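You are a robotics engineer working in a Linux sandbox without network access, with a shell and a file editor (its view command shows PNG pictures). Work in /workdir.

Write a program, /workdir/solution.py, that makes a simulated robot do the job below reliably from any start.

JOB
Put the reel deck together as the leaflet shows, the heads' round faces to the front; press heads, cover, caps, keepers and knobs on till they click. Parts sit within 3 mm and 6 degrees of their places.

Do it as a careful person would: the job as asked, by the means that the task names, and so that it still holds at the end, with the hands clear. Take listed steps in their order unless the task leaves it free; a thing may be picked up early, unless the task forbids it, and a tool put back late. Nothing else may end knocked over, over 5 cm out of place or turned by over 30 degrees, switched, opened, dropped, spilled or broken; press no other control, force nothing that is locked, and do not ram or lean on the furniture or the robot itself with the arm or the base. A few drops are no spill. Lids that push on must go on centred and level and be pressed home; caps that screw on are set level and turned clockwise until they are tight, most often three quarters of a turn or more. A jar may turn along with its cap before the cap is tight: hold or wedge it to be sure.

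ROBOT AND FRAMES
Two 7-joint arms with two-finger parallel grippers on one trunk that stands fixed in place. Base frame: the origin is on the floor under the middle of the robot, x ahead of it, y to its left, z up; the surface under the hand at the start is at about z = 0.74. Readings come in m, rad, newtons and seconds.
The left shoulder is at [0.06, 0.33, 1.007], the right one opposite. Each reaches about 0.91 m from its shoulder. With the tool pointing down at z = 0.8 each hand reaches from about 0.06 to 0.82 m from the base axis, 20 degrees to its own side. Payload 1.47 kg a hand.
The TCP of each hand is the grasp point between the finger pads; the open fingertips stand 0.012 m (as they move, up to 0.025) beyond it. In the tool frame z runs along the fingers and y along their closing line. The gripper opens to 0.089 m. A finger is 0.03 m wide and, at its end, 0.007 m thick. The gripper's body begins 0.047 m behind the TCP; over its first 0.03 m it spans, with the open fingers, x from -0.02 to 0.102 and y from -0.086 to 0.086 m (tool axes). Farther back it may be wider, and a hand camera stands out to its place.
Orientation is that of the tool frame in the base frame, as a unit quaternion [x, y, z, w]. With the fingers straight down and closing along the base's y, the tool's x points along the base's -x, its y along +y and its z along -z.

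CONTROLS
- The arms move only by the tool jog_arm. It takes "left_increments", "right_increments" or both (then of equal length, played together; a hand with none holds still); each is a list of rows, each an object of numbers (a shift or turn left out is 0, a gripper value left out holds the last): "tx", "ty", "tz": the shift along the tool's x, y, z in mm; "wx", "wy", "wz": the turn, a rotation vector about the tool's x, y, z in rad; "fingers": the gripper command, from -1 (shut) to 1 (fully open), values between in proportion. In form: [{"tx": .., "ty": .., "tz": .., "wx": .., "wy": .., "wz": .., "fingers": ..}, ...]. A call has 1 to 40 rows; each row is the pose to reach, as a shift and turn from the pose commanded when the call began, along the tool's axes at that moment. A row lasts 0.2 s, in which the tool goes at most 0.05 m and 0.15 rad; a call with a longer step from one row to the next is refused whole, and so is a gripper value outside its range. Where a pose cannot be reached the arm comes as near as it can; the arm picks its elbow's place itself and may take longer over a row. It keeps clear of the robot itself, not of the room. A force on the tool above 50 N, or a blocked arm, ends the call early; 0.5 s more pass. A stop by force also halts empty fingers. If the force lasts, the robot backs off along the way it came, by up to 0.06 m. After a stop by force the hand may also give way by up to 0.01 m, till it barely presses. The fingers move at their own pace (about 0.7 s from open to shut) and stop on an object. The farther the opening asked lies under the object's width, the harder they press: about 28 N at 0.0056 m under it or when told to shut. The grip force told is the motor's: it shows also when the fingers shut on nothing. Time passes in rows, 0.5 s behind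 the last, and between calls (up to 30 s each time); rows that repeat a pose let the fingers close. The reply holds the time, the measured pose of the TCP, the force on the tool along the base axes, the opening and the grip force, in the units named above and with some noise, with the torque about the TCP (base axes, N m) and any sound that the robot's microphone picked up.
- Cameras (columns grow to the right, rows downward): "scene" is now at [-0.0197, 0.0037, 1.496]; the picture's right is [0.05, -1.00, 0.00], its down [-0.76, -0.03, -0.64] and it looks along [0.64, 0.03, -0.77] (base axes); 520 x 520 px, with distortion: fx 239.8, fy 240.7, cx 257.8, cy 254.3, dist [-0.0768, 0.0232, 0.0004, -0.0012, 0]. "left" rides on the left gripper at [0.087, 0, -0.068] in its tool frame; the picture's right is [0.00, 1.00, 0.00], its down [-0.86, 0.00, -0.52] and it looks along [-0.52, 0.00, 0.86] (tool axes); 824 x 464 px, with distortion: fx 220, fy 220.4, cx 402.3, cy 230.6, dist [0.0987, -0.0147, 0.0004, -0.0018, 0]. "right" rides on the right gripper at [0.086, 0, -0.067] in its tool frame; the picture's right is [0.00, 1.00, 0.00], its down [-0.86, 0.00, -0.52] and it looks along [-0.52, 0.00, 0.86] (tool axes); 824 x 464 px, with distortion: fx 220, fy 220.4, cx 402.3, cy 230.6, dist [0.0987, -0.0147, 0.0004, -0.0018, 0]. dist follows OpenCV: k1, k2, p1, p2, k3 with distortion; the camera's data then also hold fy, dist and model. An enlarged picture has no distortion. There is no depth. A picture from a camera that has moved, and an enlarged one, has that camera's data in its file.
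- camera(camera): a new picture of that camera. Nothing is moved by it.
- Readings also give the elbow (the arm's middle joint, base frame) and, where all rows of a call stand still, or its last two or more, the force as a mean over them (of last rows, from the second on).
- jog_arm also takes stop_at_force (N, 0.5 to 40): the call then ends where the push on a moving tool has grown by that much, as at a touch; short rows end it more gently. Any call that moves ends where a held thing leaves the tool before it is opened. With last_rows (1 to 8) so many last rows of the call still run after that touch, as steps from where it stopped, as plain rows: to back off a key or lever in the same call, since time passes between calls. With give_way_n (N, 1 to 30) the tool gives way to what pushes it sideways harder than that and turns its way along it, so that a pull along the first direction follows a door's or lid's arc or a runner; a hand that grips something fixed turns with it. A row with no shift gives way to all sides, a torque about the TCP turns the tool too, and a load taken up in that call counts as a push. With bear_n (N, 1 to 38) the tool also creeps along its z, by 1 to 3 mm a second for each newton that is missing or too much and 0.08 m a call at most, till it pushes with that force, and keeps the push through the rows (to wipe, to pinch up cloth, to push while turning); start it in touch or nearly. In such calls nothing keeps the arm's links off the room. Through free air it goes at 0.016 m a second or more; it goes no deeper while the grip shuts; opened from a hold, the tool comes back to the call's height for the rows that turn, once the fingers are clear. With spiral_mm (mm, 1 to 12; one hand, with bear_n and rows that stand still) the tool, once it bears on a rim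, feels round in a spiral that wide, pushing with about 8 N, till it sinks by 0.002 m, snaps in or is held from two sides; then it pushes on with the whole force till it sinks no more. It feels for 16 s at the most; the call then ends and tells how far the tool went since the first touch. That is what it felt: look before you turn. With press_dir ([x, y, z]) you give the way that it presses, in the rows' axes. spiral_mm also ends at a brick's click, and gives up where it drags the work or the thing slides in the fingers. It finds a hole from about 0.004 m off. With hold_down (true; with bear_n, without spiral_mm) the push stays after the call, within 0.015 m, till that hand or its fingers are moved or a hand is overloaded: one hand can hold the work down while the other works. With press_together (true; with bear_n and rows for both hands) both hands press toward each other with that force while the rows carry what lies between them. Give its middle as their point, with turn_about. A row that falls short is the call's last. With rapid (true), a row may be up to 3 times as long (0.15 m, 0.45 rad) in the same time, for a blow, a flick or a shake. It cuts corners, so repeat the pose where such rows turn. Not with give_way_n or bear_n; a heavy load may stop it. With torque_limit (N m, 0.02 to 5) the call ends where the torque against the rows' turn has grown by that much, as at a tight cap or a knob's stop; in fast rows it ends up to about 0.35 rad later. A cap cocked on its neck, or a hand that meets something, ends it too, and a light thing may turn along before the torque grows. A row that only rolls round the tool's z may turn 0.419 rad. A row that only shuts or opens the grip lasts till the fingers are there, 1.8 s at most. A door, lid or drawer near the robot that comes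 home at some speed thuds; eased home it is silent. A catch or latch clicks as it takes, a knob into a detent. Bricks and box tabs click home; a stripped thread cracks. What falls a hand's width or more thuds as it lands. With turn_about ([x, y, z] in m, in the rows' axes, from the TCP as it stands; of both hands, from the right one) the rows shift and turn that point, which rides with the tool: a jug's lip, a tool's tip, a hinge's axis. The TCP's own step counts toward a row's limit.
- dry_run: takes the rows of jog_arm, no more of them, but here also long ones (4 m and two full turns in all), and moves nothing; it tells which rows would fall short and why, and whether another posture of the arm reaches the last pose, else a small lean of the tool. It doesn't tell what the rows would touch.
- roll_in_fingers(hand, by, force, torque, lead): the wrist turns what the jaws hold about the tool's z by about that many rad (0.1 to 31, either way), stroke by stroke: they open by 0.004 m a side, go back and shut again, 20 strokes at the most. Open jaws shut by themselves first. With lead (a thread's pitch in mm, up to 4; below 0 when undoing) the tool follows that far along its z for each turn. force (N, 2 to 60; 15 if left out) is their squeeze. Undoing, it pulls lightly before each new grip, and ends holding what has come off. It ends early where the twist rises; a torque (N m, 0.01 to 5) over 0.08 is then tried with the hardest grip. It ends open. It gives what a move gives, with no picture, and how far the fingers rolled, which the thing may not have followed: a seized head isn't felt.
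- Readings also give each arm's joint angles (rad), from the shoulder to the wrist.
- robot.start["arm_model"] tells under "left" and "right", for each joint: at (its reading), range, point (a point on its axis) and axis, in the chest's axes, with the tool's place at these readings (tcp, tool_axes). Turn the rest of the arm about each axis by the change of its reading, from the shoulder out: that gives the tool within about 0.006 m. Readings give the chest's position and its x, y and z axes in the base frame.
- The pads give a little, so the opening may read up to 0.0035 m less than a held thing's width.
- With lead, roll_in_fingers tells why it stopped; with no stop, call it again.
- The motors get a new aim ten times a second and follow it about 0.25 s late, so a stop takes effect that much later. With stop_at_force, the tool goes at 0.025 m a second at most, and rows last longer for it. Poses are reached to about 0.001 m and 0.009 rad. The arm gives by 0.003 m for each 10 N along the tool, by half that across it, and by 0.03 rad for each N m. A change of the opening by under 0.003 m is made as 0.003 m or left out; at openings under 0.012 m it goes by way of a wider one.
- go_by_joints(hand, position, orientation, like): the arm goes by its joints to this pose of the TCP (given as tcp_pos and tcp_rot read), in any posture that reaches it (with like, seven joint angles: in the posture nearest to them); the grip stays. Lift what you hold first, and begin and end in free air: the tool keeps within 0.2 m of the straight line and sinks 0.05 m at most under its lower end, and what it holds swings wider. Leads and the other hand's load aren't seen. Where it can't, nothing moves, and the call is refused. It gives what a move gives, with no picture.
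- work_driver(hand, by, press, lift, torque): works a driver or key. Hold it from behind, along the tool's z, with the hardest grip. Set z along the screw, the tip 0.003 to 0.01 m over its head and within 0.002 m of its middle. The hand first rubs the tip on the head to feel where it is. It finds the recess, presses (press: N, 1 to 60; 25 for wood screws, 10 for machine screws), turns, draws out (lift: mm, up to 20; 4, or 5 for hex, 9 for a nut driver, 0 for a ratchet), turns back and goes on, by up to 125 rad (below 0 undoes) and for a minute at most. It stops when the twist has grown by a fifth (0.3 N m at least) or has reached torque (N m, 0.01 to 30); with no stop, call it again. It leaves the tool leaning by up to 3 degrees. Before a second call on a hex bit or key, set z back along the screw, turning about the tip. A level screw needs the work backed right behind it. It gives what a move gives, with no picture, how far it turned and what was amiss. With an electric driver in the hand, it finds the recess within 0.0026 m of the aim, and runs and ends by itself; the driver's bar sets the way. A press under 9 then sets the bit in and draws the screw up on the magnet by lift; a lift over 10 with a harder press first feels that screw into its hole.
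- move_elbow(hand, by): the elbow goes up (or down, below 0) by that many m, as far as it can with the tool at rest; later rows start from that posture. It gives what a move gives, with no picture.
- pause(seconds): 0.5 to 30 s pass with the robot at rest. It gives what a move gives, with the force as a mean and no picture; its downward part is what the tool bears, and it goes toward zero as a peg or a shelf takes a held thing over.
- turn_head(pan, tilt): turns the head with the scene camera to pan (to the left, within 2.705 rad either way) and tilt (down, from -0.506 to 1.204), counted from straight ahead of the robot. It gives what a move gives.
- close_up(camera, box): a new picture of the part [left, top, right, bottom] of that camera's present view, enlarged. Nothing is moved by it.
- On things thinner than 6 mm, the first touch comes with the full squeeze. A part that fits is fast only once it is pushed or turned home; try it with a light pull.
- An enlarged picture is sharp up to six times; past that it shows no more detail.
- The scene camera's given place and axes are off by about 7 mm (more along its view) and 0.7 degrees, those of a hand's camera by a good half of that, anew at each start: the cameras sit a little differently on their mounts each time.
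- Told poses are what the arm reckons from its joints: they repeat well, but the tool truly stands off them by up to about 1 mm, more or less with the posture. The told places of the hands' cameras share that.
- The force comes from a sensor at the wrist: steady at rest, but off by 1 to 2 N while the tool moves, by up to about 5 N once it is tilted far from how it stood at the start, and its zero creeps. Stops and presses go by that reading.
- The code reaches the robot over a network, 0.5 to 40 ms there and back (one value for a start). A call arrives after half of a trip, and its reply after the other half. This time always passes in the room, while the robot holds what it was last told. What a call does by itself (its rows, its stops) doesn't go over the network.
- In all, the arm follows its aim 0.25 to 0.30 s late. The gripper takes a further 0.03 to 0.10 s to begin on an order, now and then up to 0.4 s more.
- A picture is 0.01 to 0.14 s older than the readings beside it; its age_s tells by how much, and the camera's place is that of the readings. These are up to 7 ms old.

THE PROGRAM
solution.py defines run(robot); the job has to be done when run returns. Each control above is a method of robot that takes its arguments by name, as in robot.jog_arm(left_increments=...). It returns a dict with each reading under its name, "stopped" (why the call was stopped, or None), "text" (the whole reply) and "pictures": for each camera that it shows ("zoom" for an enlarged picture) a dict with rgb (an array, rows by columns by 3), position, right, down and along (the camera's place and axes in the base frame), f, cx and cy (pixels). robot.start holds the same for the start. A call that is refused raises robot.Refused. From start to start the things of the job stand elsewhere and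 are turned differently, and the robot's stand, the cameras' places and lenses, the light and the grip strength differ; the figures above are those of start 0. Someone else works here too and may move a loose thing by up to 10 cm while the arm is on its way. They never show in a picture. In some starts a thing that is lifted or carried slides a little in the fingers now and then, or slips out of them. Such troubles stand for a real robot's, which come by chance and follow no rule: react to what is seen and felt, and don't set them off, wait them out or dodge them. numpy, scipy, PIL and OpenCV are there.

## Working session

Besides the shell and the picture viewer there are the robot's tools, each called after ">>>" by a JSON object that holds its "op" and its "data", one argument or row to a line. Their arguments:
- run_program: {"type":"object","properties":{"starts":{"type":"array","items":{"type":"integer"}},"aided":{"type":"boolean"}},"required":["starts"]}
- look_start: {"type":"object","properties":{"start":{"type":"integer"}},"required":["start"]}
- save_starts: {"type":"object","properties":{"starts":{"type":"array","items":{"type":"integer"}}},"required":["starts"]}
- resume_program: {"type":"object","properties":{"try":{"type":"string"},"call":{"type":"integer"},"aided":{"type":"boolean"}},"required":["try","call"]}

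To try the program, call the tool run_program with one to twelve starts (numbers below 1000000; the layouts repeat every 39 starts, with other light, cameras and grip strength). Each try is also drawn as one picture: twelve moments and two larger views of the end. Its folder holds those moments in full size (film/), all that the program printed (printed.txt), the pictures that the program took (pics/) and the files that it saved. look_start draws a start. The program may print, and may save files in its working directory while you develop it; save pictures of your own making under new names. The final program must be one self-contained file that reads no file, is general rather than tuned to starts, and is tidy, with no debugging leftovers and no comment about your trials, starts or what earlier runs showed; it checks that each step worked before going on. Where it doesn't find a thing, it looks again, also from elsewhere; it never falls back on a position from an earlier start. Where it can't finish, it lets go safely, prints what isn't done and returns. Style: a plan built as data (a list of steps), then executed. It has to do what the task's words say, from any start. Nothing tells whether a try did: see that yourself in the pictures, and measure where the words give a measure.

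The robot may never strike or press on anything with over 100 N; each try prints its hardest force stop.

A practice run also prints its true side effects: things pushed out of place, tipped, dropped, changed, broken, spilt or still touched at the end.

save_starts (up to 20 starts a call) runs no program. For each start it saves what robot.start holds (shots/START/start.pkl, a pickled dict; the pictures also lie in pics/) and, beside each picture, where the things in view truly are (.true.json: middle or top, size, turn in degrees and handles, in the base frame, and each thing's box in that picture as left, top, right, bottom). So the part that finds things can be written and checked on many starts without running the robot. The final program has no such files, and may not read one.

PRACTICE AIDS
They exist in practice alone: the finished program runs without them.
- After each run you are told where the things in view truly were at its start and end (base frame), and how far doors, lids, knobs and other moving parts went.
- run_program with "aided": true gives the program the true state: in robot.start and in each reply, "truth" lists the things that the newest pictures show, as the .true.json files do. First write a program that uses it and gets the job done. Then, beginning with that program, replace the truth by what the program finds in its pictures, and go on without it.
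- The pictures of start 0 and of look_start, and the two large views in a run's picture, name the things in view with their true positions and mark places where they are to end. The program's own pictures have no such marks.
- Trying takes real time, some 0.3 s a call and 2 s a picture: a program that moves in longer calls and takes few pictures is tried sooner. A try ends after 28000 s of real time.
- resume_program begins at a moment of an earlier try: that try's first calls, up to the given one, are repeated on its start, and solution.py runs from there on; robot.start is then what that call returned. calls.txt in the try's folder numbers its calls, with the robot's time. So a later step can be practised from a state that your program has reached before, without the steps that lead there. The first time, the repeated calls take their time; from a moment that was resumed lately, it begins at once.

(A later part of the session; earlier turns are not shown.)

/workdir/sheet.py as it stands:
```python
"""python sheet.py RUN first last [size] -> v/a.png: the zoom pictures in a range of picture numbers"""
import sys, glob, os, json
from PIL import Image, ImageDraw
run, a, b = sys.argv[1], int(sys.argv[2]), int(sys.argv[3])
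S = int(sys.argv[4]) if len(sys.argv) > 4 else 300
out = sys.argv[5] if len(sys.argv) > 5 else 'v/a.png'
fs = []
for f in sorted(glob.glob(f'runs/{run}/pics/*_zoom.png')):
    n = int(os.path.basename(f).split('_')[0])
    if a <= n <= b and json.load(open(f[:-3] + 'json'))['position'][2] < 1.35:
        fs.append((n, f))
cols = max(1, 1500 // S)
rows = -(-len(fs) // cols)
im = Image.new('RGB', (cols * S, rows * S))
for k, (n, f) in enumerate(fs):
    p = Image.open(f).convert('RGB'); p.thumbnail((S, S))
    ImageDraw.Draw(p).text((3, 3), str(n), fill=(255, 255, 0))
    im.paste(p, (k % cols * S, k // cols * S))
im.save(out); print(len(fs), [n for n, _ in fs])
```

View /workdir/v/b.png

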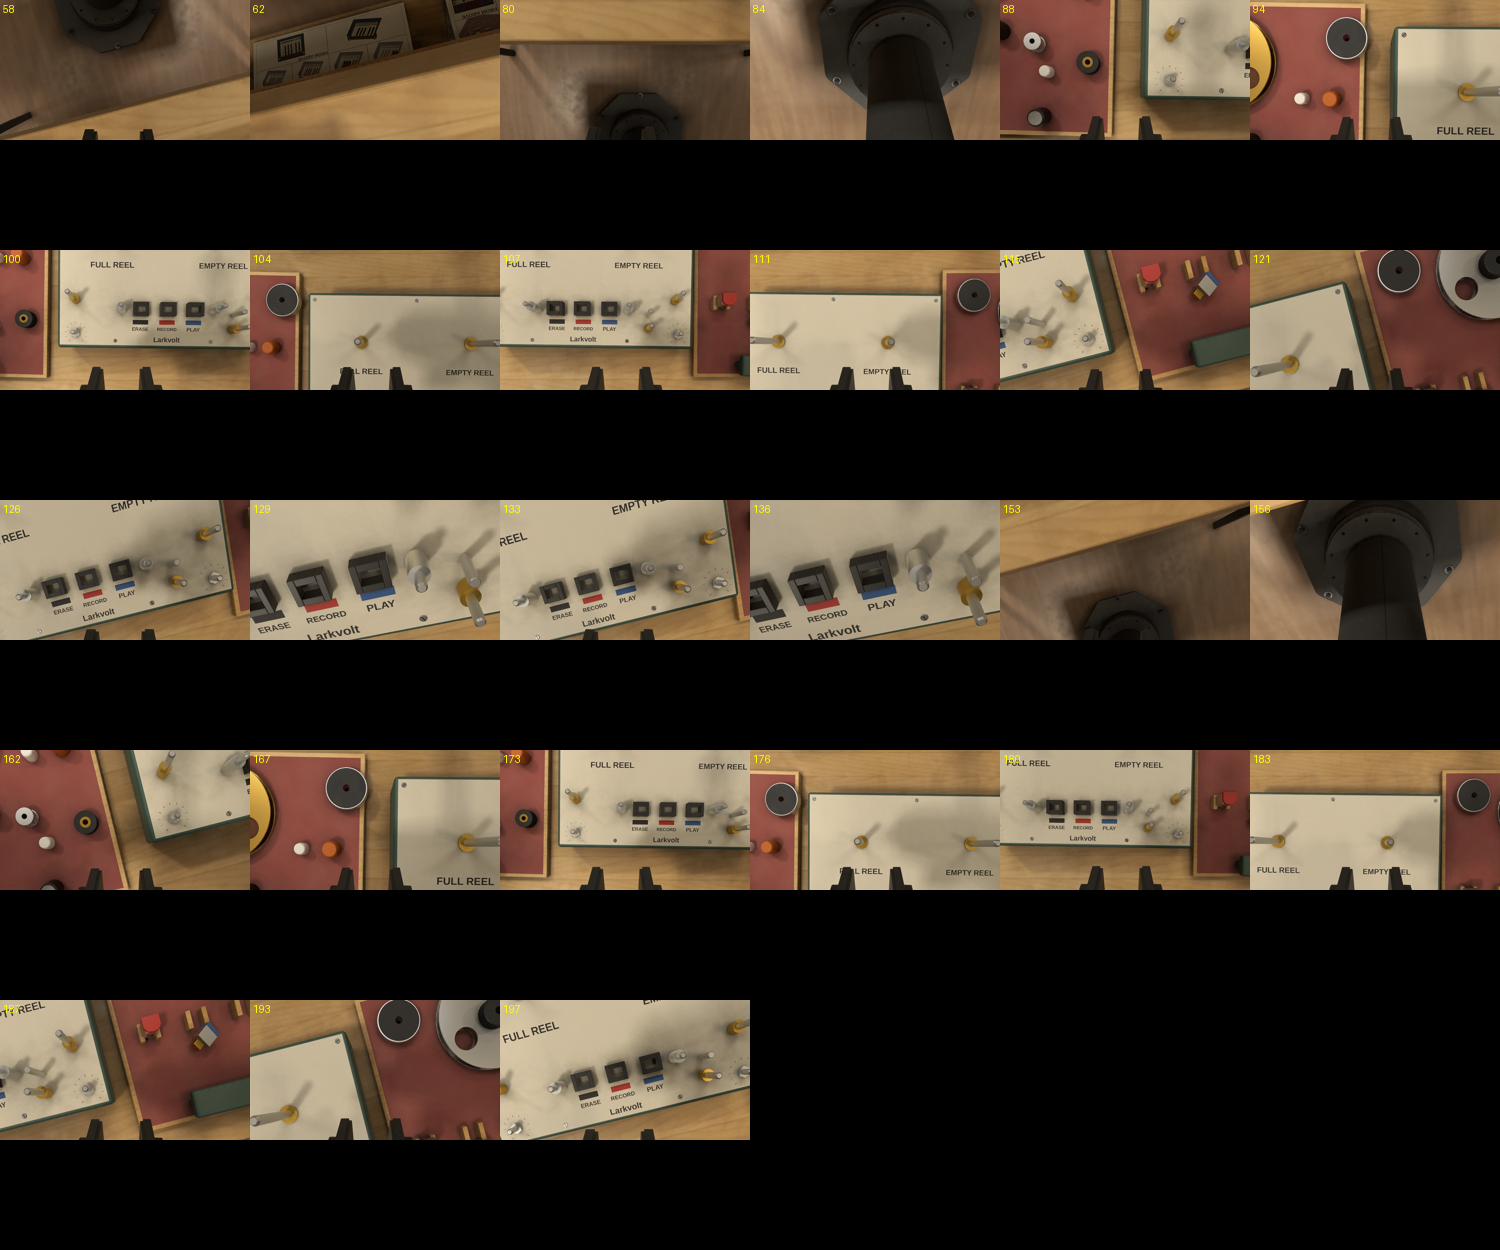

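View /workdir/v/c.png

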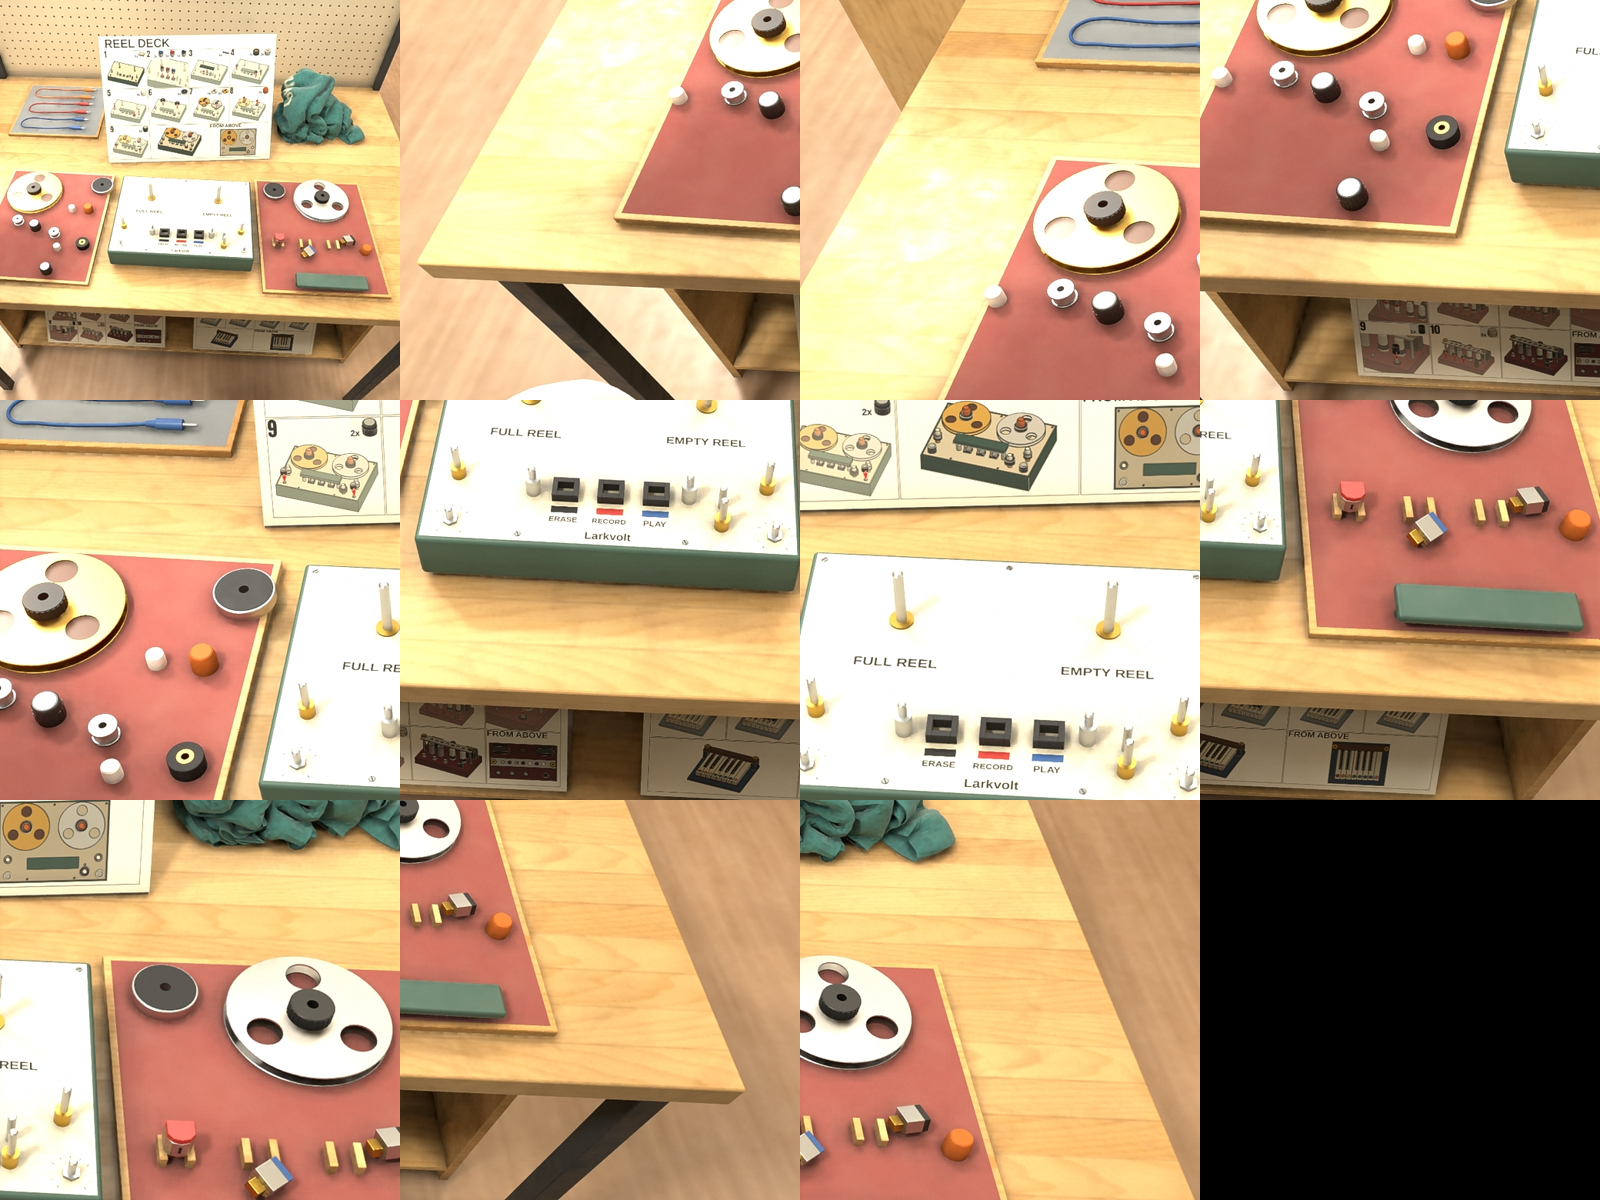

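```bash
cd /workdir; cat src/50_bench.py; cat rr.py
```

```text
# ---------------------------------------------------------------- finding parts in pictures

class Thing:
    """A part at a pose; how well the pictures bore that out, and the share of its edges that close ones showed."""

    def __init__(self, part, pose, score=1., support=0.):
        self.part, self.pose, self.score, self.support = part, pose, score, support

    @property
    def merit(self):
        return self.score + 1.5 * self.support

    @property
    def middle(self):
        return apply(self.pose, UP * self.part.height / 2)

    @property
    def tilt(self):
        return min(angle(self.pose[:3, 2], UP * side) for side in ((1, -1) if self.part in REVERSIBLE else (1,)))

    @property
    def sure(self):
        return self.score > 0.56

    @property
    def on_bevel(self):
        return self.part in HEADS and np.abs(self.pose[2, :2]).min() > 0.42

    def lookalikes(self):
        """The thing itself, and turned in the ways that are easily taken for it."""
        part = self.part
        spins = range(45, 360, 45) if self.tilt > 45 else range(90, 360, 90)
        turns = [turn(z=a) for a in spins if part in HEADS] + [turn(x=180)] * (part in (CAP, KEEPER, KNOB))
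        middle = shift(z=part.height / 2)
        return [self] + [Thing(part, self.pose @ middle @ T @ inv(middle)) for T in turns]

    def overlaps(self, other):
        return np.linalg.norm((self.middle - other.middle)[:2]) < 0.4 * (self.part.width + other.part.width)


def rests(part):
    """The ways in which a part may stand, lean or lie, as turns."""
    if part.round:
        tilts = (0, 10, 22) if part in REELS else (0, 15, 30, 180) if part is PLATTER else (0, 30, 90, 150, 180)
        return [turn(z=a) @ turn(y=tilt) for tilt in tilts for a in range(0, 360, {0: 360, 90: 20}.get(tilt % 180, 45))]
    if part is COVER:
        return [turn(z=a) @ turn(y=tilt) for tilt in (0, 55, -55) for a in range(0, 180, 10 if tilt else 5)]
    downs = [np.eye(4), turn(x=180)] + [turn(y=-90) @ turn(z=a) for a in HEAD_FLATS]
    return [turn(z=a) @ down for down in downs for a in range(0, 360, 15)]


def props(part):
    """The ways in which a part may be propped up on something after a fall, as turns."""
    tilts = (15, 30, 45, 60, 75) + (() if part in REELS else (110, 130))
    spins = (0,) if part.round else range(0, 180 if part is COVER else 360, 45)
    return [turn(z=a) @ turn(y=tilt) @ turn(z=spin)
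            for a, tilt, spin in product(range(0, 360, 10 if part is COVER else 20), tilts, spins)]


def set_on(part, axes, point):
    """The pose with these axes whose middle is over a point and whose lowest spot is level with it."""
    middle = axes[:3, 2] * part.height / 2
    return placed(axes, point - [middle[0], middle[1], (part.shape.skin @ axes[2, :3]).min()])


def blobs(picture, part, scale):
    """Pixels at which a patch of the part's paints and size shows, the clearest first."""
    share = picture.paints({'hub'} if part in REELS else set(part.shape.paint) - {'any', 'brass'})
    sigma = 0.33 * scale * (60 if part is COVER else part.width)
    stands_out = cv2.GaussianBlur(share, (0, 0), sigma) - cv2.GaussianBlur(share, (0, 0), 2 * sigma)
    peak = stands_out == cv2.dilate(stands_out, np.ones((2 * int(sigma) + 3,) * 2, np.uint8))
    v, u = np.nonzero(peak & (stands_out > 0.1))
    return np.c_[u, v][np.argsort(-stands_out[v, u])]


def agreement(picture, part, pose, stands_out=True):
    """How well a picture shows the part at a pose: its edges and paints, in the open, with no more of them around."""
    picture, shape = picture.coarse(pose[:3, 3], 0.4), part.shape
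    points = apply(pose, shape.point[shape.seen_edges(apply(inv(pose), picture.pose[:3, 3]))])
    corners = cv2.convexHull(np.float32(picture.project(points)))[:, 0]
    hull = np.concatenate([corners + t * (np.roll(corners, 1, 0) - corners) for t in (0, 0.33, 0.67)])
    ring = hull + unit(hull - hull.mean(0)) * 3.5 * picture.scale(pose[:3, 3])
    paints, counts = np.unique(shape.paint[shape.paint != 'any'], return_counts=True)
    spill = picture.at(picture.paint(paints[counts.argmax()]), ring).mean() if stands_out and part not in REELS else 0
    return picture.match(shape, pose, samples=300)[0] * (1 - 0.4 * spill) * (0.7 + 0.3 * picture.shows(points).mean())


def rated(pictures, part, pose, support=0.):
    thing = Thing(part, pose, support=support)
    stands_out = part not in PALE or thing.middle[2] < DECK_TOP
    thing.score = np.mean([agreement(picture, part, pose, stands_out) for picture in pictures])
    thing.score *= 1 if thing.tilt < 10 else 0.96
    return thing


def examine(picture, part, point, keep=4, spread_up=0.1, ways=rests):
    """The likeliest ways in which the part rests near a point of the ground, as far as one picture tells."""
    grain = 2.5 if part.shape.radius > 40 else 1.
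    offsets = grid(30 if part is COVER else (5 if ways is rests else 10) + 0.15 * part.width, 1.4 * grain)
    poses = [set_on(part, axes, point) for axes in ways(part)]
    found = [fit_pose([picture], part.shape, pose, np.array([2, 1.5, 1, 0.7]) * grain, (3, 3, spread_up, 12, 12, 12))
             for score, pose in search(picture.coarse(point, grain), part.shape, poses, offsets, keep) if score > 0.35]
    return sorted((rated([picture], part, *find) for find in found), key=lambda thing: -thing.score)


def in_fingers(picture, part, pose):
    """The pose of a held part that was last known at a pose; since then it may have slid and tipped."""
    across, middle = picture.hand[:3, 1], apply(pose, UP * part.height / 2)
    down = unit(across[2] * across - UP)
    ways, reaches = np.array([down, np.cross(across, down), across]), (2, 1.5, 1, 0.6, 0.4, 0.4)

    def slid(x):
        return shift(*middle + x[:3] @ ways) @ turn(*x[3] * across) @ shift(*-middle) @ pose

    def oddness(x):
        return np.abs(x) @ (0.003, 0, 0, 0.005) + 0.03 * (np.minimum(np.abs(x[..., 1]), 2.7) - np.minimum(x[..., 0], 0))

    rough, guesses = picture.coarse(middle, 0.7), []
    for tipped in np.arange(-4, 5) * min(6, 150 / part.shape.radius):
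        slides = np.array(list(product(range(-3, 21), range(-15, 16), [0.], [tipped])))
        scores = rough.match(part.shape, slid(slides[0] * (0, 0, 0, 1)), slides[:, :3] @ ways) - oddness(slides) / 2
        for _ in range(3):
            guesses.append((scores.max(), slides[scores.argmax()]))
            scores[np.abs(slides - guesses[-1][1]).max(1) < 4] = 0
    finds = [(*fit_pose([picture], part.shape, pose, reaches, (2, 2, 0.15, 0.8, 0.8, 2)), 0.11)]
    for _, guess in sorted(guesses, key=lambda guess: -guess[0])[:8]:
        x, support = fit(lambda x: [(picture, picture.pose, part.shape, slid(guess + x))], (2, 0.8, 0.7, 2), reaches)
        finds.append((slid(guess + x), support, -oddness(guess + x)))
    merits = [agreement(picture, part, found) + 0.6 * support + bonus for found, support, bonus in finds]
    log('load', *['%.2f%s%d' % (merits[k], (apply(finds[k][0], UP * part.height / 2) - middle).round(1).tolist(), turn_of(finds[k][0] @ inv(pose)) @ across) for k in (0, *1 + np.argsort(merits[1:])[:-3:-1])], 'SLID' * int(np.argmax(merits) > 0))  #D
    return finds[np.argmax(merits)][0]


def plate_colour(pictures, deck):
    spots = apply(deck, grid(95, 10))
    return np.median(np.concatenate([p.read(p.rgb, spots[p.shows(spots)]) for p in pictures]), axis=0)


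def find_deck(picture):
    """The deck's pose in a wide picture of the table, or None."""
    pixels = picture.rgb.reshape(-1, 3)
    picture.white = np.float32(np.median(pixels[pixels.min(1) >= np.percentile(pixels.min(1), 90)], axis=0))
    middle = np.array([650, 0, DECK_TOP])
    poses = [shift(*middle) @ turn(z=a) for a in range(0, 180, 4)]
    _, case = search(picture.coarse(middle, 5), CASE, poses, grid(240, 6))[0]
    case, _ = fit_pose([picture], CASE, case, (8, 6, 4, 3, 2), (10, 10, 0.1, 0.1, 0.1, 5))
    ways = [fit_pose([picture], DECK, case @ turn(z=a), (4, 3, 2, 2), (5, 5, 0.1, 0.1, 0.1, 2))[0] for a in (0, 180)]
    scores = [picture.match(DECK, pose, samples=600)[0] for pose in ways]
    return ways[np.argmax(scores)] if max(scores) > 0.42 else None


def seek_deck(picture, deck):
    """Where a picture shows the deck that was expected near a pose."""
    ray = deck[:3, 3] - picture.pose[:3, 3]
    poses = [shift(*farther * ray) @ deck @ turn(z=a) for farther in np.linspace(-0.1, 0.1, 11) for a in (-2, 0, 2)]
    return search(picture.coarse(deck[:3, 3], 2), DECK, poses, grid(60, 2), samples=150)[0][1]


def align(pictures, deck, fix, sigma):
    """The camera's pose in its told one and the deck's pose that suit all the views, and how well they do."""
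    def misses(x):
        views = [picture.pixels(apply(inv(picture.told @ moved(fix, x)) @ moved(deck, x[6:]), marks))
                 for picture in pictures]
        return np.r_[x / sigma, ((np.array(views) - goals) / scales[:, None, None]).ravel() / 2]

    x, marks = np.zeros(12), np.array(list(product((-90, 0, 60), (-120, 0, 120), (0, 30))))
    scales = np.array([picture.scale(deck[:3, 3]) for picture in pictures])
    poses = [seek_deck(picture, deck) for picture in pictures]
    for reach in (4, 4, 3, 2):
        reaches, play = np.geomspace(reach, 0.5, 8), np.repeat([reach, reach / 4], 3)
        poses, supports = zip(*[fit_pose([picture], DECK, pose, reaches, play)
                                for picture, pose in zip(pictures, poses)])
        goals = [picture.project(apply(pose, marks)) for picture, pose in zip(pictures, poses)]
        x = least_squares(misses, x, loss='cauchy' if x.any() else 'soft_l1').x
        for picture in pictures:
            picture.pose = picture.told @ moved(fix, x)
        poses = [moved(deck, x[6:])] * len(pictures)
    log('cal', pictures[0].camera.name, x, np.array(supports), 2 * misses(x)[12:].std())  #D
    return moved(fix, x), moved(deck, x[6:]), np.mean(supports)


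# ---------------------------------------------------------------- the bench

ORIGIN = shift(600, 0, DECK_TOP)


class Relief:
    """Heights over the table, on a grid."""
    CELL, CORNER, SIZE = 1.5, np.float32([150, -900]), (640, 1200)

    def __init__(self, z=TABLE):
        self.z = np.full(self.SIZE, z, np.float32)

    def cells(self, points):
        return np.clip((points[..., :2] - self.CORNER) / self.CELL + 0.5, 0, np.float32(self.SIZE) - 1).astype(np.int32)

    def points(self, mask, z):
        return np.c_[np.argwhere(mask) * self.CELL + self.CORNER, np.full(np.count_nonzero(mask), z)]

    def at(self, points):
        cells = self.cells(points)
        return self.z[cells[..., 0], cells[..., 1]]

    def add(self, points):
        """Raises the ground under the hull of the points to the highest of them."""
        cells = self.cells(points)
        (a, b), (c, d) = cells.min(0), cells.max(0) + 1
        block = np.zeros((c - a, d - b), np.float32)
        hull = cv2.convexHull((cells - (a, b))[:, ::-1].astype(np.int32))
        cv2.fillConvexPoly(block, hull, float(points[:, 2].max()))
        self.z[a:c, b:d] = np.maximum(self.z[a:c, b:d], block)
        return self

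    def grown(self, margin):
        size = 2 * int(round(margin / self.CELL)) + 1
        return Relief(cv2.dilate(self.z, cv2.getStructuringElement(cv2.MORPH_ELLIPSE, (size, size))))

    def under(self, poses, points):
        """For each pose, how far the lowest of the points that ride on it stays over the ground."""
        poses, points = np.float32(poses), np.float32(points)
        return np.concatenate([np.zeros(0)] + [
            (world[..., 2] - self.at(world)).min(1) for some in np.array_split(poses, 1 + len(poses) // 500)
            for world in [points @ some[:, :3, :3].transpose(0, 2, 1) + some[:, None, :3, 3]]])


def level_patch(length, width, at):
    """The cells of an oblong on the table."""
    return Relief(0).add(np.c_[oblong(length, width, at[:2]), np.ones(4)]).z > 0


def depths(mask):
    """How deep each cell lies in a mask."""
    return Relief(cv2.distanceTransform(np.uint8(mask), cv2.DIST_L2, 5) * Relief.CELL)


@cache
def deck_tops(steps):
    """The heights of a deck that stands at ORIGIN, with the parts of these steps on it and without its pins."""
    relief = Relief()
    for shape, seat in [(CASE, (0, 0, 0))] + [(step.part.shape, step.seat) for step in steps]:
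        for solid in shape.solids:
            relief.add(apply(ORIGIN, solid + seat))
    return relief


class Bench:
    """What is known of the table: the deck, the trays, the leaflet, and the loose and the mounted parts."""
    FRONT, BACK, SIDE = -212, 300, 600

    def __init__(self, deck):
        self.deck, self.loose, self.done, self.doubted = deck, [], [], []
        self.ground, self.rails = Relief(), Relief()
        self.middle = np.r_[deck[:2, 3] - [30, 0], TRAY]
        self.leaflet = shift(*self.middle + [205, 0, TABLE - TRAY]) @ turn(y=-74)
        self.tiles = self.middle + [(x, y, 0) for y in (460, 230, 0, -230, -460) for x in (-85, 150)]

    def wanted(self):
        return [step.part for step in PLAN[len(self.done):]]

    def lacks(self, part):
        """Whether more of a part are wanted than have been found for sure."""
        return self.wanted().count(part) > sum(thing.part is part and thing.sure for thing in self.loose)

    def mounted(self, deck):
        return [(step.part.shape, deck @ shift(*step.seat)) for step in self.done]

    def known(self, but=None):
        """The deck and all parts but one, as (shape, pose)."""
        return ([(CASE, self.deck), (DECK, self.deck)] + self.mounted(self.deck)
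                + [(thing.part.shape, thing.pose) for thing in self.loose if thing is not but])

    def relief(self, but=None):
        relief = Relief(np.maximum(self.ground.z, self.rails.z))
        for shape, pose in self.known(but):
            for solid in shape.solids:
                relief.add(apply(pose, solid))
        for rise in range(0, 306, 25):
            edge = apply(self.leaflet, [(rise, -204, 8), (rise, 204, 8)])
            relief.add(np.r_[edge, edge + [200, 0, 25]])
        return relief

    def on_deck(self, points):
        return (np.abs(apply(inv(self.deck), points)[..., :2]) < (110, 150)).all(-1)

    def on_table(self, points):
        """Which points are over the table, and not behind the leaflet."""
        (x, y, _), (_, across, off) = (points - self.middle).T, apply(inv(self.leaflet), points).T
        return (x > self.FRONT) & (x < self.BACK) & (np.abs(y) < self.SIDE) & ((np.abs(across) > 208) | (off > 6))

    def floor(self, points):
        """The height of the table, tray, plate or broad mounted part under points."""
        broad = [step for step in self.done if step.part.shape.radius > 25 and step.part not in self.wanted()]
        tops = deck_tops(tuple(broad))
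        return np.maximum(self.ground.at(points), tops.at(apply(ORIGIN @ inv(self.deck), points)))

    def clashes(self, thing):
        """Whether a thing would reach into the deck's pins and sockets or into a mounted part."""
        skin = thing.part.shape.skin[::3]
        skin = apply(thing.pose, skin[skin[:, 2] > 8] if thing.part in HEADS else skin)
        solids = [(DECK, self.deck)] + self.mounted(self.deck)
        return np.any([shape.encloses(apply(inv(pose), skin), 1) for shape, pose in solids], axis=0).mean() > 0.04

    def foot(self, thing):
        return np.r_[thing.middle[:2], self.floor(thing.middle)]

    def painted(self, picture, paint, mask, z):
        """In which cells of a mask a paint shows at a height, and which cells the picture shows at all."""
        points = self.ground.points(mask, z)
        there, seen = np.zeros((2, *Relief.SIZE), np.uint8)
        seen[mask] = picture.shows(points)
        there[mask] = picture.read(picture.paint(paint), points) > 0.5
        return cv2.morphologyEx(there & seen, cv2.MORPH_OPEN, np.ones((3, 3))), seen > 0

    def find_furniture(self, wide, pictures):
        """Enters the trays by their red mats, and the leaflet that stands behind them."""
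        mats = np.max([self.painted(picture, 'mat', level_patch(240, 280, tile), TRAY)[0]
                       for picture, tile in zip(pictures, self.tiles)], axis=0)
        _, label, stats, _ = cv2.connectedComponentsWithStats(mats)
        self.ground, trays = Relief(), []
        for k in 1 + np.argsort(-stats[1:, cv2.CC_STAT_AREA])[:2]:
            middle, size, slant = cv2.minAreaRect(np.float32(self.ground.points(label == k, 0)[:, :2]))
            trays.append(np.c_[cv2.boxPoints((middle, np.add(size, 12), slant)), [TRAY] * 4])
            self.ground.add(trays[-1])
        if len(trays) == 2:
            self.middle = np.mean(trays, axis=(0, 1))
        foot = self.middle + [205, 0, TABLE - TRAY]
        poses = [shift(*foot) @ turn(z=a) @ turn(y=-74) for a in range(-6, 7, 2)]
        rough = wide.behind([(CASE, self.deck)], foot, 400).coarse(foot, 3)
        _, self.leaflet = search(rough, LEAFLET, poses, grid(70, 3) * [0.15, 1, 0])[0]
        wide.hidden_by = []

    def find_rails(self, picture, centre, size):
        """Enters the wooden rails that a picture shows on the trays."""
        inside = (cv2.erode(self.ground.z, np.ones((19, 19))) > TABLE) & level_patch(size, size, centre)
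        there, seen = self.painted(picture.behind(self.known(), centre, size), 'wood', inside, TRAY + 10)
        self.rails.z[seen] = np.where(there[seen], TRAY + 10, TABLE)

    def spots(self, picture, part, centre, radius, but=None):
        """Points of the ground near a centre on which the part may lie, by the patches of its paints."""
        rough = picture.behind(self.known(but), centre, radius).coarse(centre, 1.5)
        pixels, rise = blobs(rough, part, rough.scale(centre))[:40], 0.6 * part.height
        points = rough.on_level(pixels, TRAY + rise)
        points = np.where(self.ground.at(points)[:, None] < TRAY, rough.on_level(pixels, TABLE + rise), points)
        levels = [] if part in PALE else np.unique(np.maximum(self.floor(self.deck[:3, 3] + grid(150, 5)), DECK_TOP))
        points = np.stack([points] + [rough.on_level(pixels, level + rise) for level in levels], 1).reshape(-1, 3)
        points = points[np.abs(self.floor(points) + rise - points[:, 2] - 4.5) < 5.5]
        near = np.linalg.norm((points - centre)[:, :2], axis=1) < radius
        return points[near & self.on_table(points) & rough.shows(points)] - UP * rise

    def traces(self, picture, part, centre, radius):
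        """Points of the ground near a centre on which the part may lie, by its outline."""
        rough, known, found = picture.coarse(centre, 1.2), self.known(), []
        for patch in centre + grid(radius, 36):
            points = patch + grid(26, 2)
            points[:, 2] = self.floor(points)
            middles = points + UP * part.height / 2
            points = points[self.on_table(middles) & rough.behind(known, points.mean(0), 80).shows(middles)]
            if len(points):
                middle, rough.hidden_by = points.mean(0), []
                poses = [set_on(part, axes, middle) for axes in rests(part)[::3 if part in HEADS else 1]]
                found += search(rough, part.shape, poses, points - middle, samples=40)
        return [self.foot(Thing(part, pose)) for _, pose in sorted(found, key=lambda find: -find[0])]

    def finds(self, picture, part, points):
        """The likeliest way in which the part rests at each of the points, marked down where that seems odd."""
        known, taken, finds = self.known(), Relief(), []
        for thing in self.loose:
            taken.add(apply(thing.pose, thing.part.shape.point))
        for point in points:
            finds += examine(picture.behind(known, point, part.shape.radius), part, point, 3)[:1]
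        for thing in finds:
            thing.score -= 0.25 * (taken.at(around(thing.middle, 3)).max() > TABLE)
            thing.score -= 0.15 * sum(other.part is part and other.overlaps(thing) for other in self.doubted)
            if self.on_deck(thing.middle):
                thing.score -= 0.25 if self.clashes(thing) else 0.1
        return finds

    def survey(self, pictures):
        """Finds the wanted parts anew in pictures of the tiles: the large ones first, then the small."""
        former, self.loose = self.loose, []
        for large in (True, False):
            parts, finds = [part for part in self.wanted() if (part.shape.radius > 25) == large], []
            for (k, picture), part in product(enumerate(pictures), [part for part in KIT if part in parts]):
                points = np.array([self.foot(thing) for thing in former if thing.part is part]).reshape(-1, 3)
                points = np.r_[points, self.spots(picture, part, self.tiles[k], 230)]
                far = np.linalg.norm(points[:, None, :2] - self.tiles[:, :2], axis=2)
                finds += self.finds(picture, part, points[far[:, k] < far.min(1) + 20][:10])
            self.loose += self.assign(finds, parts)

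    @staticmethod
    def assign(finds, parts):
        """Shares the finds out among the parts, at most one to a place; the best come first."""
        places = []
        for thing in sorted(finds, key=lambda thing: -thing.score):
            place = next((place for place in places if place[0].overlaps(thing)), None)
            if place:
                place.append(thing)
            else:
                places.append([thing])
        table = [[next((thing for thing in place if thing.part is part), None) for part in parts] for place in places]
        gain = [max(thing.score - 0.38, 0) if thing else 0 for row in table for thing in row]
        gain = np.reshape(gain, (len(places), len(parts)))
        return [table[i][j] for i, j in zip(*linear_sum_assignment(gain, maximize=True)) if gain[i, j] > 0]

    def recognise(self, picture, thing, guess, radius):
        """The likeliest poses of a loose part in a close picture of where it is guessed to be."""
        def best(points, ways, keep):
            finds = [find for point in points
                     for find in examine(picture.behind(known, point, part.shape.radius), part, point, keep, 4, ways)]
            return sorted(finds, key=lambda find: 0.001 * np.linalg.norm(find.middle - guess.middle) - find.score)

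        part, known = thing.part, self.known(but=thing)
        finds = best([self.foot(guess), *self.spots(picture, part, guess.middle, radius, thing)[:3]], rests, 6)
        finds = [find for find in finds if find.overlaps(finds[0])][:6]
        if not finds or finds[0].score < 0.75:
            propped = best([self.foot(find) for find in [guess] + finds[:1]], props, 14)
            finds += sorted(propped, key=lambda find: -find.merit)[:5]
        return sorted(finds, key=lambda find: -find.score)

    def sound(self, first, second, thing, guess):
        """The guess, moved along the line of sight of the first picture to where the second one shows it."""
        ray = unit(first.pose[:3, 3] - guess.middle)
        rough = second.behind(self.known(but=thing), guess.middle, 60).coarse(guess.middle, 1)
        steps = np.arange(-6, 25.)
        scores = rough.match(guess.part.shape, guess.pose, steps[:, None] * ray) - 0.004 * np.abs(steps)
        return Thing(guess.part, shift(*steps[scores.argmax()] * ray) @ guess.pose, guess.score)

    def refine(self, pictures, thing, guesses):
        """The best of the guesses at a loose part, once fitted to all the pictures."""
        part, finds, reaches = thing.part, [], (3, 2, 1.5, 1, 0.6, 0.4, 0.4)
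        for picture in pictures:
            picture.behind(self.known(but=thing), guesses[0].middle, part.shape.radius)
        for guess in guesses:
            pose, support = fit_pose(pictures, part.shape, guess.pose, reaches, (4, 4, 5, 12, 12, 12))
            finds.append(rated(pictures, part, pose, support))
        return max(finds, key=lambda find: find.score + 0.6 * find.support)

    def bears_out(self, pictures, thing, found, bar):
        """Whether a close find of a thing is good enough, lies where there is room, and is no other part."""
        rivals = [rival for kind in (HEADS, REELS) if thing.part in kind for rival in kind]
        others = [other for other in self.loose if other.sure and other is not thing]
        taken = any(np.linalg.norm(other.middle - found.middle) < 7 for other in others)
        return (found.merit - 0.2 * taken > bar and not self.clashes(found)
                and all(rated(pictures, rival, found.pose).score < found.score + 0.03 for rival in rivals))

    def on_flat(self, thing):
        """Whether there is no step in the ground under a thing's foot or right beside it."""
        skin = apply(thing.pose, thing.part.shape.skin)
        heights = self.floor(skin[skin[:, 2] < skin[:, 2].min() + 11, None] + grid(4, 4))
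        return heights.min() == heights.max() < DECK_TOP

    def levelled(self, thing):
        """The thing set square on the ground, if it nearly is so."""
        part, pose = thing.part, thing.pose
        axes = [UP, -UP] + [turn(z=a)[:3, 0] for a in HEAD_FLATS if part in HEADS]
        axis = max((pose[:3, :3] @ axis for axis in axes), key=lambda axis: axis[2])
        if angle(axis, UP) < (7 if self.on_flat(thing) else 2.5):
            pose = placed(swing(axis, UP) @ pose, thing.middle) @ shift(z=-part.height / 2)
        afloat = apply(pose, part.shape.skin)[:, 2].min() - self.floor(thing.middle)
        if -3 < afloat < (0 if part in HEADS and thing.tilt < 45 else 3):
            pose = shift(z=-afloat) @ pose
        return Thing(part, pose, thing.score)

    def update_near(self, picture, thing, radius):
        """Enters more exactly what a close picture shows around a thing."""
        for other in self.loose:
            if other is not thing and picture.shows(other.middle[None], 30)[0]:
                picture.behind(self.known(but=other), other.middle, other.part.shape.radius)
                finds = examine(picture, other.part, self.foot(other), 3, 2)
                if finds and finds[0].score > 0.55:
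                    other.pose = self.levelled(finds[0]).pose
        self.find_rails(picture, thing.middle, 2 * radius)
# helpers: pictures of a run with calibration from its log
exec(open('off.py').read())
import re,time
def log(*a): pass
def runpics(run):
    L=open(f'runs/{run}/log.txt').read().split('\n'); fs=sorted(glob.glob(f'runs/{run}/pics/*_zoom.png'),key=lambda f:int(f.split('/')[-1].split('_')[0]))
    out=[]; k=-1; st=0; fix={}; hand={}; wid={}
    for i,l in enumerate(L):
        if l.startswith('====='): st+=1
        m=re.match(r'cal (\w+) (\[.*?\])',l) or re.match(r'(scene) (\[.*?\])',l)
        if m and m[1] not in fix: fix[m[1]]=moved(np.eye(4),np.array(eval(m[2])))
        m=re.match(r'   #\d+ [\d.]+ \w+ (\w) .* w([\d.]+) q',l)
        if m: wid[m[1]]=float(m[2]); hand[m[1]]=np.array(eval(re.search(r'\[.*?\]',l)[0]))
        m=re.match(r'   #\d+ pic (\w+)',l)
        if m:
            k+=1; out.append(dict(file=fs[k],cam=m[1],step=st,next=L[i+1],after=L[i+1:i+40],width=wid.get(m[1][0]),pos=hand.get(m[1][0])))
    return out,fix,L
MOUNT={}
def getpic(d,fix,white=None,start=None):
    p=json.load(open(d['file'][:-3]+'json')); p['rgb']=cv2.imread(d['file'])[:,:,::-1]; q=pic(p); q.pose=q.told@fix[d['cam']]
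    if d['cam']!='scene':
        if (start,d['cam']) not in MOUNT: MOUNT[start,d['cam']]=[a for a in Rig(FakeRobot(start)).arms if a.side==d['cam']][0].mount
        q.hand=placed(q.told@inv(MOUNT[start,d['cam']]),d['pos']); q.told=q.hand@MOUNT[start,d['cam']]; q.pose=q.told@fix[d['cam']]; q.own=[(fingers(d['width']),q.hand)]; q.hidden_by=list(q.own)
    if white is not None: q.white=np.float32(white)
    return q
def deck0(L):
    x=np.array(eval(re.match(r'survey (\[.*?\])',[l for l in L if l.startswith('survey')][0])[1])); return shift(*x[:3])@turn(*x[3:])
def turn_pose(v): return shift(*v[:3])@turn(*v[3:])
def hand_pics(run):
    st=int(run.split('start')[1]); P,fix,L=runpics(run)
    dl=[np.array(eval(l[5:])) for l in L if l.startswith('deck [')]
    D={s:turn_pose(x) for s,x in zip(('left','right'),dl)}
    cal=[getpic(d,fix,start=st) for d in P if d['step']==0 and d['cam']!='scene']
    W={'left':plate_colour(cal[:5],D['left']),'right':plate_colour(cal[5:10],D['right'])}
    return P,D,lambda d:getpic(d,fix,W[d['cam']],st)
```

>>> {"op": "save_starts", "data": {
  "starts": [37]
}}

```text
shots/37: start.pkl, pics/000_scene.true.json, pics/000_right.true.json, pics/000_left.true.json
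```

```bash
cd /workdir; cat off.py; sed -n '/^class Camera/,/^class Chain/p' src/40_arm.py | head -120; python sheet.py 036_start37 200 520 180 v/b.png; cat runs/036_start37/pics/058_zoom.json
```

```text
import glob,pickle,json,sys
exec(''.join(open(f).read() for f in sorted(glob.glob('/workdir/src/[0-9]*.py'))))
np.set_printoptions(precision=2,suppress=True,linewidth=170)
def told(p):
    T=np.eye(4); T[:3,:3]=Rotation.from_matrix(np.c_[p['right'],p['down'],p['along']]).as_matrix(); T[:3,3]=np.array(p['position'])*1000; return T
def corr(x): return shift(*x[:3])@turn(*x[3:6])
def pic(p,x=np.zeros(6)):
    q=Picture(np.ascontiguousarray(p['rgb']),p['f'],(p['cx'],p['cy']),told(p)@corr(x)); q.told=told(p); q.raw=p; return q
def loadj(d):
    out=[]
    for f in sorted(glob.glob(d+'/pics/*_zoom.json')):
        p=json.load(open(f)); p['rgb']=cv2.imread(f[:-4]+'png')[:,:,::-1]; out.append(p)
    return out
def draw(p,items,s=1,gain=1.3,col=(0,255,0),crop=None):
    im=cv2.resize(np.clip(p.rgb*gain,0,255).astype(np.uint8),None,fx=s,fy=s,interpolation=cv2.INTER_CUBIC if s>=1 else cv2.INTER_AREA)
    for sh,T in items:
        i,uv,n=p.outline(sh,T)
        for u in (uv+.5)*s-.5: cv2.circle(im,tuple(np.round(u*8).astype(int)),7,col,-1,cv2.LINE_AA,3)
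    if crop is not None:
        c,w,h=crop; u=(p.project(c)*s); im=cv2.getRectSubPix(im,(w,h),(float(round(u[0]))+.5*(w%2==0),float(round(u[1]))+.5*(h%2==0)))
    return im[::-1,::-1]
def sheet(ims,cols,name='v/a.png'):
    h=max(i.shape[0] for i in ims); w=max(i.shape[1] for i in ims); M=np.zeros((h*((len(ims)+cols-1)//cols),w*cols,3),np.uint8)
    for k,i in enumerate(ims): M[k//cols*h:k//cols*h+i.shape[0],k%cols*w:k%cols*w+i.shape[1]]=i
    cv2.imwrite(name,M[:,:,::-1])
def dimfit(build,d,free,groups,reaches,gsig,vsig=(.3,.3,.3,.12,.12,.12),dsig=3.):
    """groups: list of [pose, pictures]; refines dims, group poses and per-view camera offsets"""
    d=dict(d); views=[(gi,p) for gi,(T,ps) in enumerate(groups) for p in ps]
    base=[p.pose.copy() for _,p in views]; T0=[g[0] for g in groups]
    nd,ng,nv=len(free),len(groups),len(views); d0=np.array([d[k] for k in free],float)+1e-3
    x=np.zeros(nd+6*ng+6*nv); sig=np.r_[[dsig]*nd,np.tile(gsig,ng),np.tile(vsig,nv)]
    for reach in reaches:
        for k,v in zip(free,d0+x[:nd]): d[k]=v
        S=build(d); dP=[]
        for k in free:
            for e in (1e-4,-1e-4):
                S2=build(dict(d,**{k:d[k]+e}))
                if len(S2.point)==len(S.point): break
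            dP.append((S2.point-S.point)/e)
        Js,Ms,Ws=[],[],[]
        for vi,(gi,p) in enumerate(views):
            a,b=nd+6*gi,nd+6*ng+6*vi
            T=moved(T0[gi],x[a:a+6]); p.pose=moved(base[vi],x[b:b+6]); groups[gi][0]=T
            i,uv,n=p.outline(S,T)
            if len(i)<5: continue
            sc=p.f/np.linalg.norm(apply(T,S.point[i]).mean(0)-p.pose[:3,3])
            off,cl=p.nearest_edges(uv,n,max(1.5,reach*sc)); goal=uv+off[:,None]*n
            f=lambda P,T,C:((p.pixels(apply(inv(C)@T,P))-goal)*n).sum(1)/sc
            m=f(S.point[i],T,p.pose); J=np.zeros((len(i),len(x)),np.float32)
            for k in range(nd): J[:,k]=(f(S.point[i]+.01*dP[k][i],T,p.pose)-m)/.01
            for k,e in enumerate(np.eye(6)*.01):
                J[:,a+k]=(f(S.point[i],moved(T,e),p.pose)-m)/.01; J[:,b+k]=(f(S.point[i],T,moved(p.pose,e))-m)/.01
            Js.append(J);Ms.append(m);Ws.append(cl)
        J,m,cl=np.concatenate(Js).astype(float),np.concatenate(Ms),np.concatenate(Ws); st=np.zeros(len(x))
        for wd in (.7*reach,.4*reach,.3*reach):
            w=cl/(1+((m+J@st)/wd)**2)**2/(3*wd)**2
            st=-np.linalg.solve(J.T@(w[:,None]*J)+np.diag(sig**-2.),J.T@(w*m)+x/sig**2)
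        x=x+st
    print('support',np.mean(cl*np.exp(-((m+J@st)/reach)**2)).round(3),{k:round(float(d[k]),2) for k in free})
    return d,x[nd+6*ng:].reshape(-1,6)
STARTS=[1,2,4,5,9,12,13,15,17,20,22,23]
def data(s):
    D=pickle.load(open(f'/workdir/runs/010_start{s}/data.pkl','rb')); V=[]
    for v in D['views']:
        p=Picture(cv2.imdecode(v['png'],1),v['f'],v['centre'],v['told'].copy()); p.__dict__.update({k:v[k] for k in v if k not in('png','centre')})
        if v['hand'] is not None: p.own=[(fingers(v['width']),v['hand'])]; p.hidden_by=list(p.own)
        V.append(p)
    return V,D['things']
def caldata(s):
    V,th=data(s); C=pickle.load(open('/workdir/cal10.pkl','rb'))[s]
    for p in V:
        if p.side: p.pose=p.told@C[p.side][0]; p.white=np.float32(C[p.side][2])
        else: p.pose=p.told@C['scene']; p.white=np.float32(C['scene_white'])
    D=C['left'][1]; P=[V[0]]+V[3:7]; F=C['scene']
    x,sup=fit(lambda x:[(p,p.told@F@corr(x),DECK,D) for p in P],[5,5,8,1,1,1],[4,3,2,1.5,1,1])
    for p in V[:9]: p.pose=p.told@F@corr(x)
    return V,th,D
BY={k.name:k for k in KIT}
def bench(s,deck):
    B=Bench(deck); B.ground.z,B.rails.z,B.middle,B.leaflet,L=pickle.load(open(f'/workdir/v/bench{s}.pkl','rb'))
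    B.loose=[Thing(BY[n],T,sc) for n,T,sc in L]; return B
class FakeRobot:
    def __init__(self,s): self.start=pickle.load(open(f'/workdir/shots/{s}/start.pkl','rb'))
class Camera:
    """Takes enlarged pictures; `fix` is the camera's true pose in its told one."""

    def __init__(self, rig, name):
        self.rig, self.name, self.fix, self.calibrated = rig, name, np.eye(4), False
        self.lens = rig.robot.start['pictures'].get(name) or rig.robot.camera(camera=name)['pictures'][name]
        self.size = np.array(self.lens['rgb'].shape[1::-1])
        self.white = (200, 200, 200)

    @staticmethod
    def told(shot):
        T = shift(*1000 * np.array(shot['position']))
        T[:3, :3] = Rotation.from_matrix(np.c_[shot['right'], shot['down'], shot['along']]).as_matrix()
        return T

    def take(self, told, points):
        """A picture just wide enough for the points, from a camera told to be at a pose."""
        lens, local = self.lens, apply(inv(told @ self.fix), points)
        local[:, 2] = np.maximum(local[:, 2], 0.4 * np.linalg.norm(local[:, :2], axis=1))
        K = np.array([[lens['f'], 0, lens['cx']], [0, lens.get('fy', lens['f']), lens['cy']], [0, 0, 1]])
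        uv = cv2.projectPoints(local, np.zeros(3), np.zeros(3), K, np.array(lens.get('dist', [0] * 5), float))[0][:, 0]
        uv = np.clip(uv, 0, self.size)
        half = self.size / 2 * np.clip((np.ptp(uv, axis=0) / self.size).max(), 1 / 6, 0.9)
        middle = np.clip((uv.min(0) + uv.max(0)) / 2, half, self.size - half)
        box = [int(round(v)) for v in (*middle - half, *middle + half)]
        shot = self.rig.call('close_up', camera=self.name, box=box)['pictures']['zoom']
        picture = Picture(shot['rgb'], shot['f'], (shot['cx'], shot['cy']), self.told(shot) @ self.fix, self.white)
        picture.told, picture.camera = self.told(shot), self
        return picture


class Setback(Exception):
    """Something didn't go as planned."""


class Arm:
    """One arm with its gripper and its camera; `deck` is where this arm finds the deck."""
    GIVE = 0.63

    def __init__(self, rig, side):
        self.rig, self.side, self.sign = rig, side, 1 if side == 'left' else -1
        chest = shift(*1000 * np.array(rig.state['chest position']))
        chest[:3, :3] = np.array(rig.state['chest axes']).T
        self.chain = Chain(rig.state['arm_model'][side], chest)
        self.camera = Camera(rig, side)
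        self.mount = inv(self.pose) @ Camera.told(self.camera.lens)
        self.home, self.aim, self.deck = placed(tool(0), [300, 550 * self.sign, 1050]), self.pose, None

    def reading(self, name):
        return np.array(self.rig.state[f'{self.side}_{name}'], float)

    @property
    def pose(self):
        T = shift(*1000 * self.reading('tcp_pos'))
        T[:3, :3] = Rotation.from_quat(self.reading('tcp_rot')).as_matrix()
        return T

    @property
    def joints(self):
        return self.reading('joint angles')

    @property
    def width(self):
        return 1000 * float(self.reading('width'))

    @property
    def parked(self):
        return apart(self.pose, self.home)[0] < 20

    def ease(self, goals, relief):
        """The strain of each goal; infinite where the arm gets there only just, or with its wrist too low."""
        q, strain = self.chain.solve(goals)
        wrist = self.chain.forward(q)[1][:, 5, None] + around((0, 0, 0), 60)
        return np.where((strain < 2.5) & (wrist[..., 2] > relief.at(wrist)).all(1), strain, np.inf)

    def is_at(self, goal, tolerance=1.5):
        return max(apart(self.pose, goal)) < tolerance

    def command(self, control, goal, **arguments):
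        """Orders a move and keeps track of the pose commanded; tells why the move was stopped, if it was."""
        stopped = self.rig.call(control, **arguments)['stopped']
        self.aim = goal if self.is_at(goal, 3) and not stopped else self.pose
        return stopped

    def jog(self, *path, step=45., rest=0, width=None, **options):
        """Moves straight from pose to pose; tells whether a force stopped it."""
        poses = [self.aim]
        for goal in path:
            far, turned_by = apart(poses[-1], goal)
            poses += between(poses[-1], goal, int(max(1, np.ceil(far / step), np.ceil(turned_by / 7.5))))
        poses = (poses[1:] or poses) + poses[-1:] * rest
        for some in np.array_split(poses, 1 + len(poses) // (40 if options else 23)):
            rows = [dict(zip(('tx', 'ty', 'tz', 'wx', 'wy', 'wz'), np.r_[T[:3, 3], np.radians(turn_of(T))].tolist()))
                    for T in inv(self.aim) @ some]
            if width is not None:
                rows[0]['fingers'] = float(np.clip(width / 44.45 - 1, -1, 1))
            stopped = self.command('jog_arm', some[-1], **{f'{self.side}_increments': rows}, **options)
            if stopped and not options:
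                raise Setback(stopped)
            if stopped:
                return True
        return False

    def reach(self, goal):
        """Moves to a pose, and corrects till it is reached closely."""
        for _ in range(3):
            self.jog(goal, rest=1)
            if self.is_at(goal, 0.9):
                return
            self.aim = self.pose
        if not self.is_at(goal, 2.5):
            raise Setback(f'the {self.side} hand does not get to its place')

    def feel_to(self, goal, force, step=1.5):
        """Moves slowly to a pose; tells whether it touched something on the way."""
        start, way = self.aim, unit((goal - self.aim)[:3, 3])
        touched = self.jog(goal, step=step, rest=1, stop_at_force=force)
        if touched:
            self.aim = shift(*way * (way @ (self.pose - start)[:3, 3])) @ start
        return touched
77 [201, 204, 208, 213, 216, 222, 225, 228, 234, 237, 242, 246, 249, 252, 255, 258, 261, 265, 270, 273, 277, 281, 286, 291, 295, 313, 316, 319, 324, 330, 333, 336, 339, 344, 349, 353, 356, 360, 363, 366, 369, 374, 378, 383, 386, 391, 394, 397, 400, 404, 407, 410, 413, 418, 421, 425, 429, 434, 437, 454, 457, 462, 467, 472, 476, 479, 482, 486, 491, 495, 498, 502, 505, 508, 511, 516, 519]
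{"position": [0.3232, -0.0079, 0.9445], "right": [0.2549, 0.967, -0.0035], "down": [0.9482, -0.2492, 0.1971], "along": [0.1897, -0.0536, -0.9804], "f": 625.1, "cx": 403.7, "cy": 356.8, "age_s": 0.085}
```

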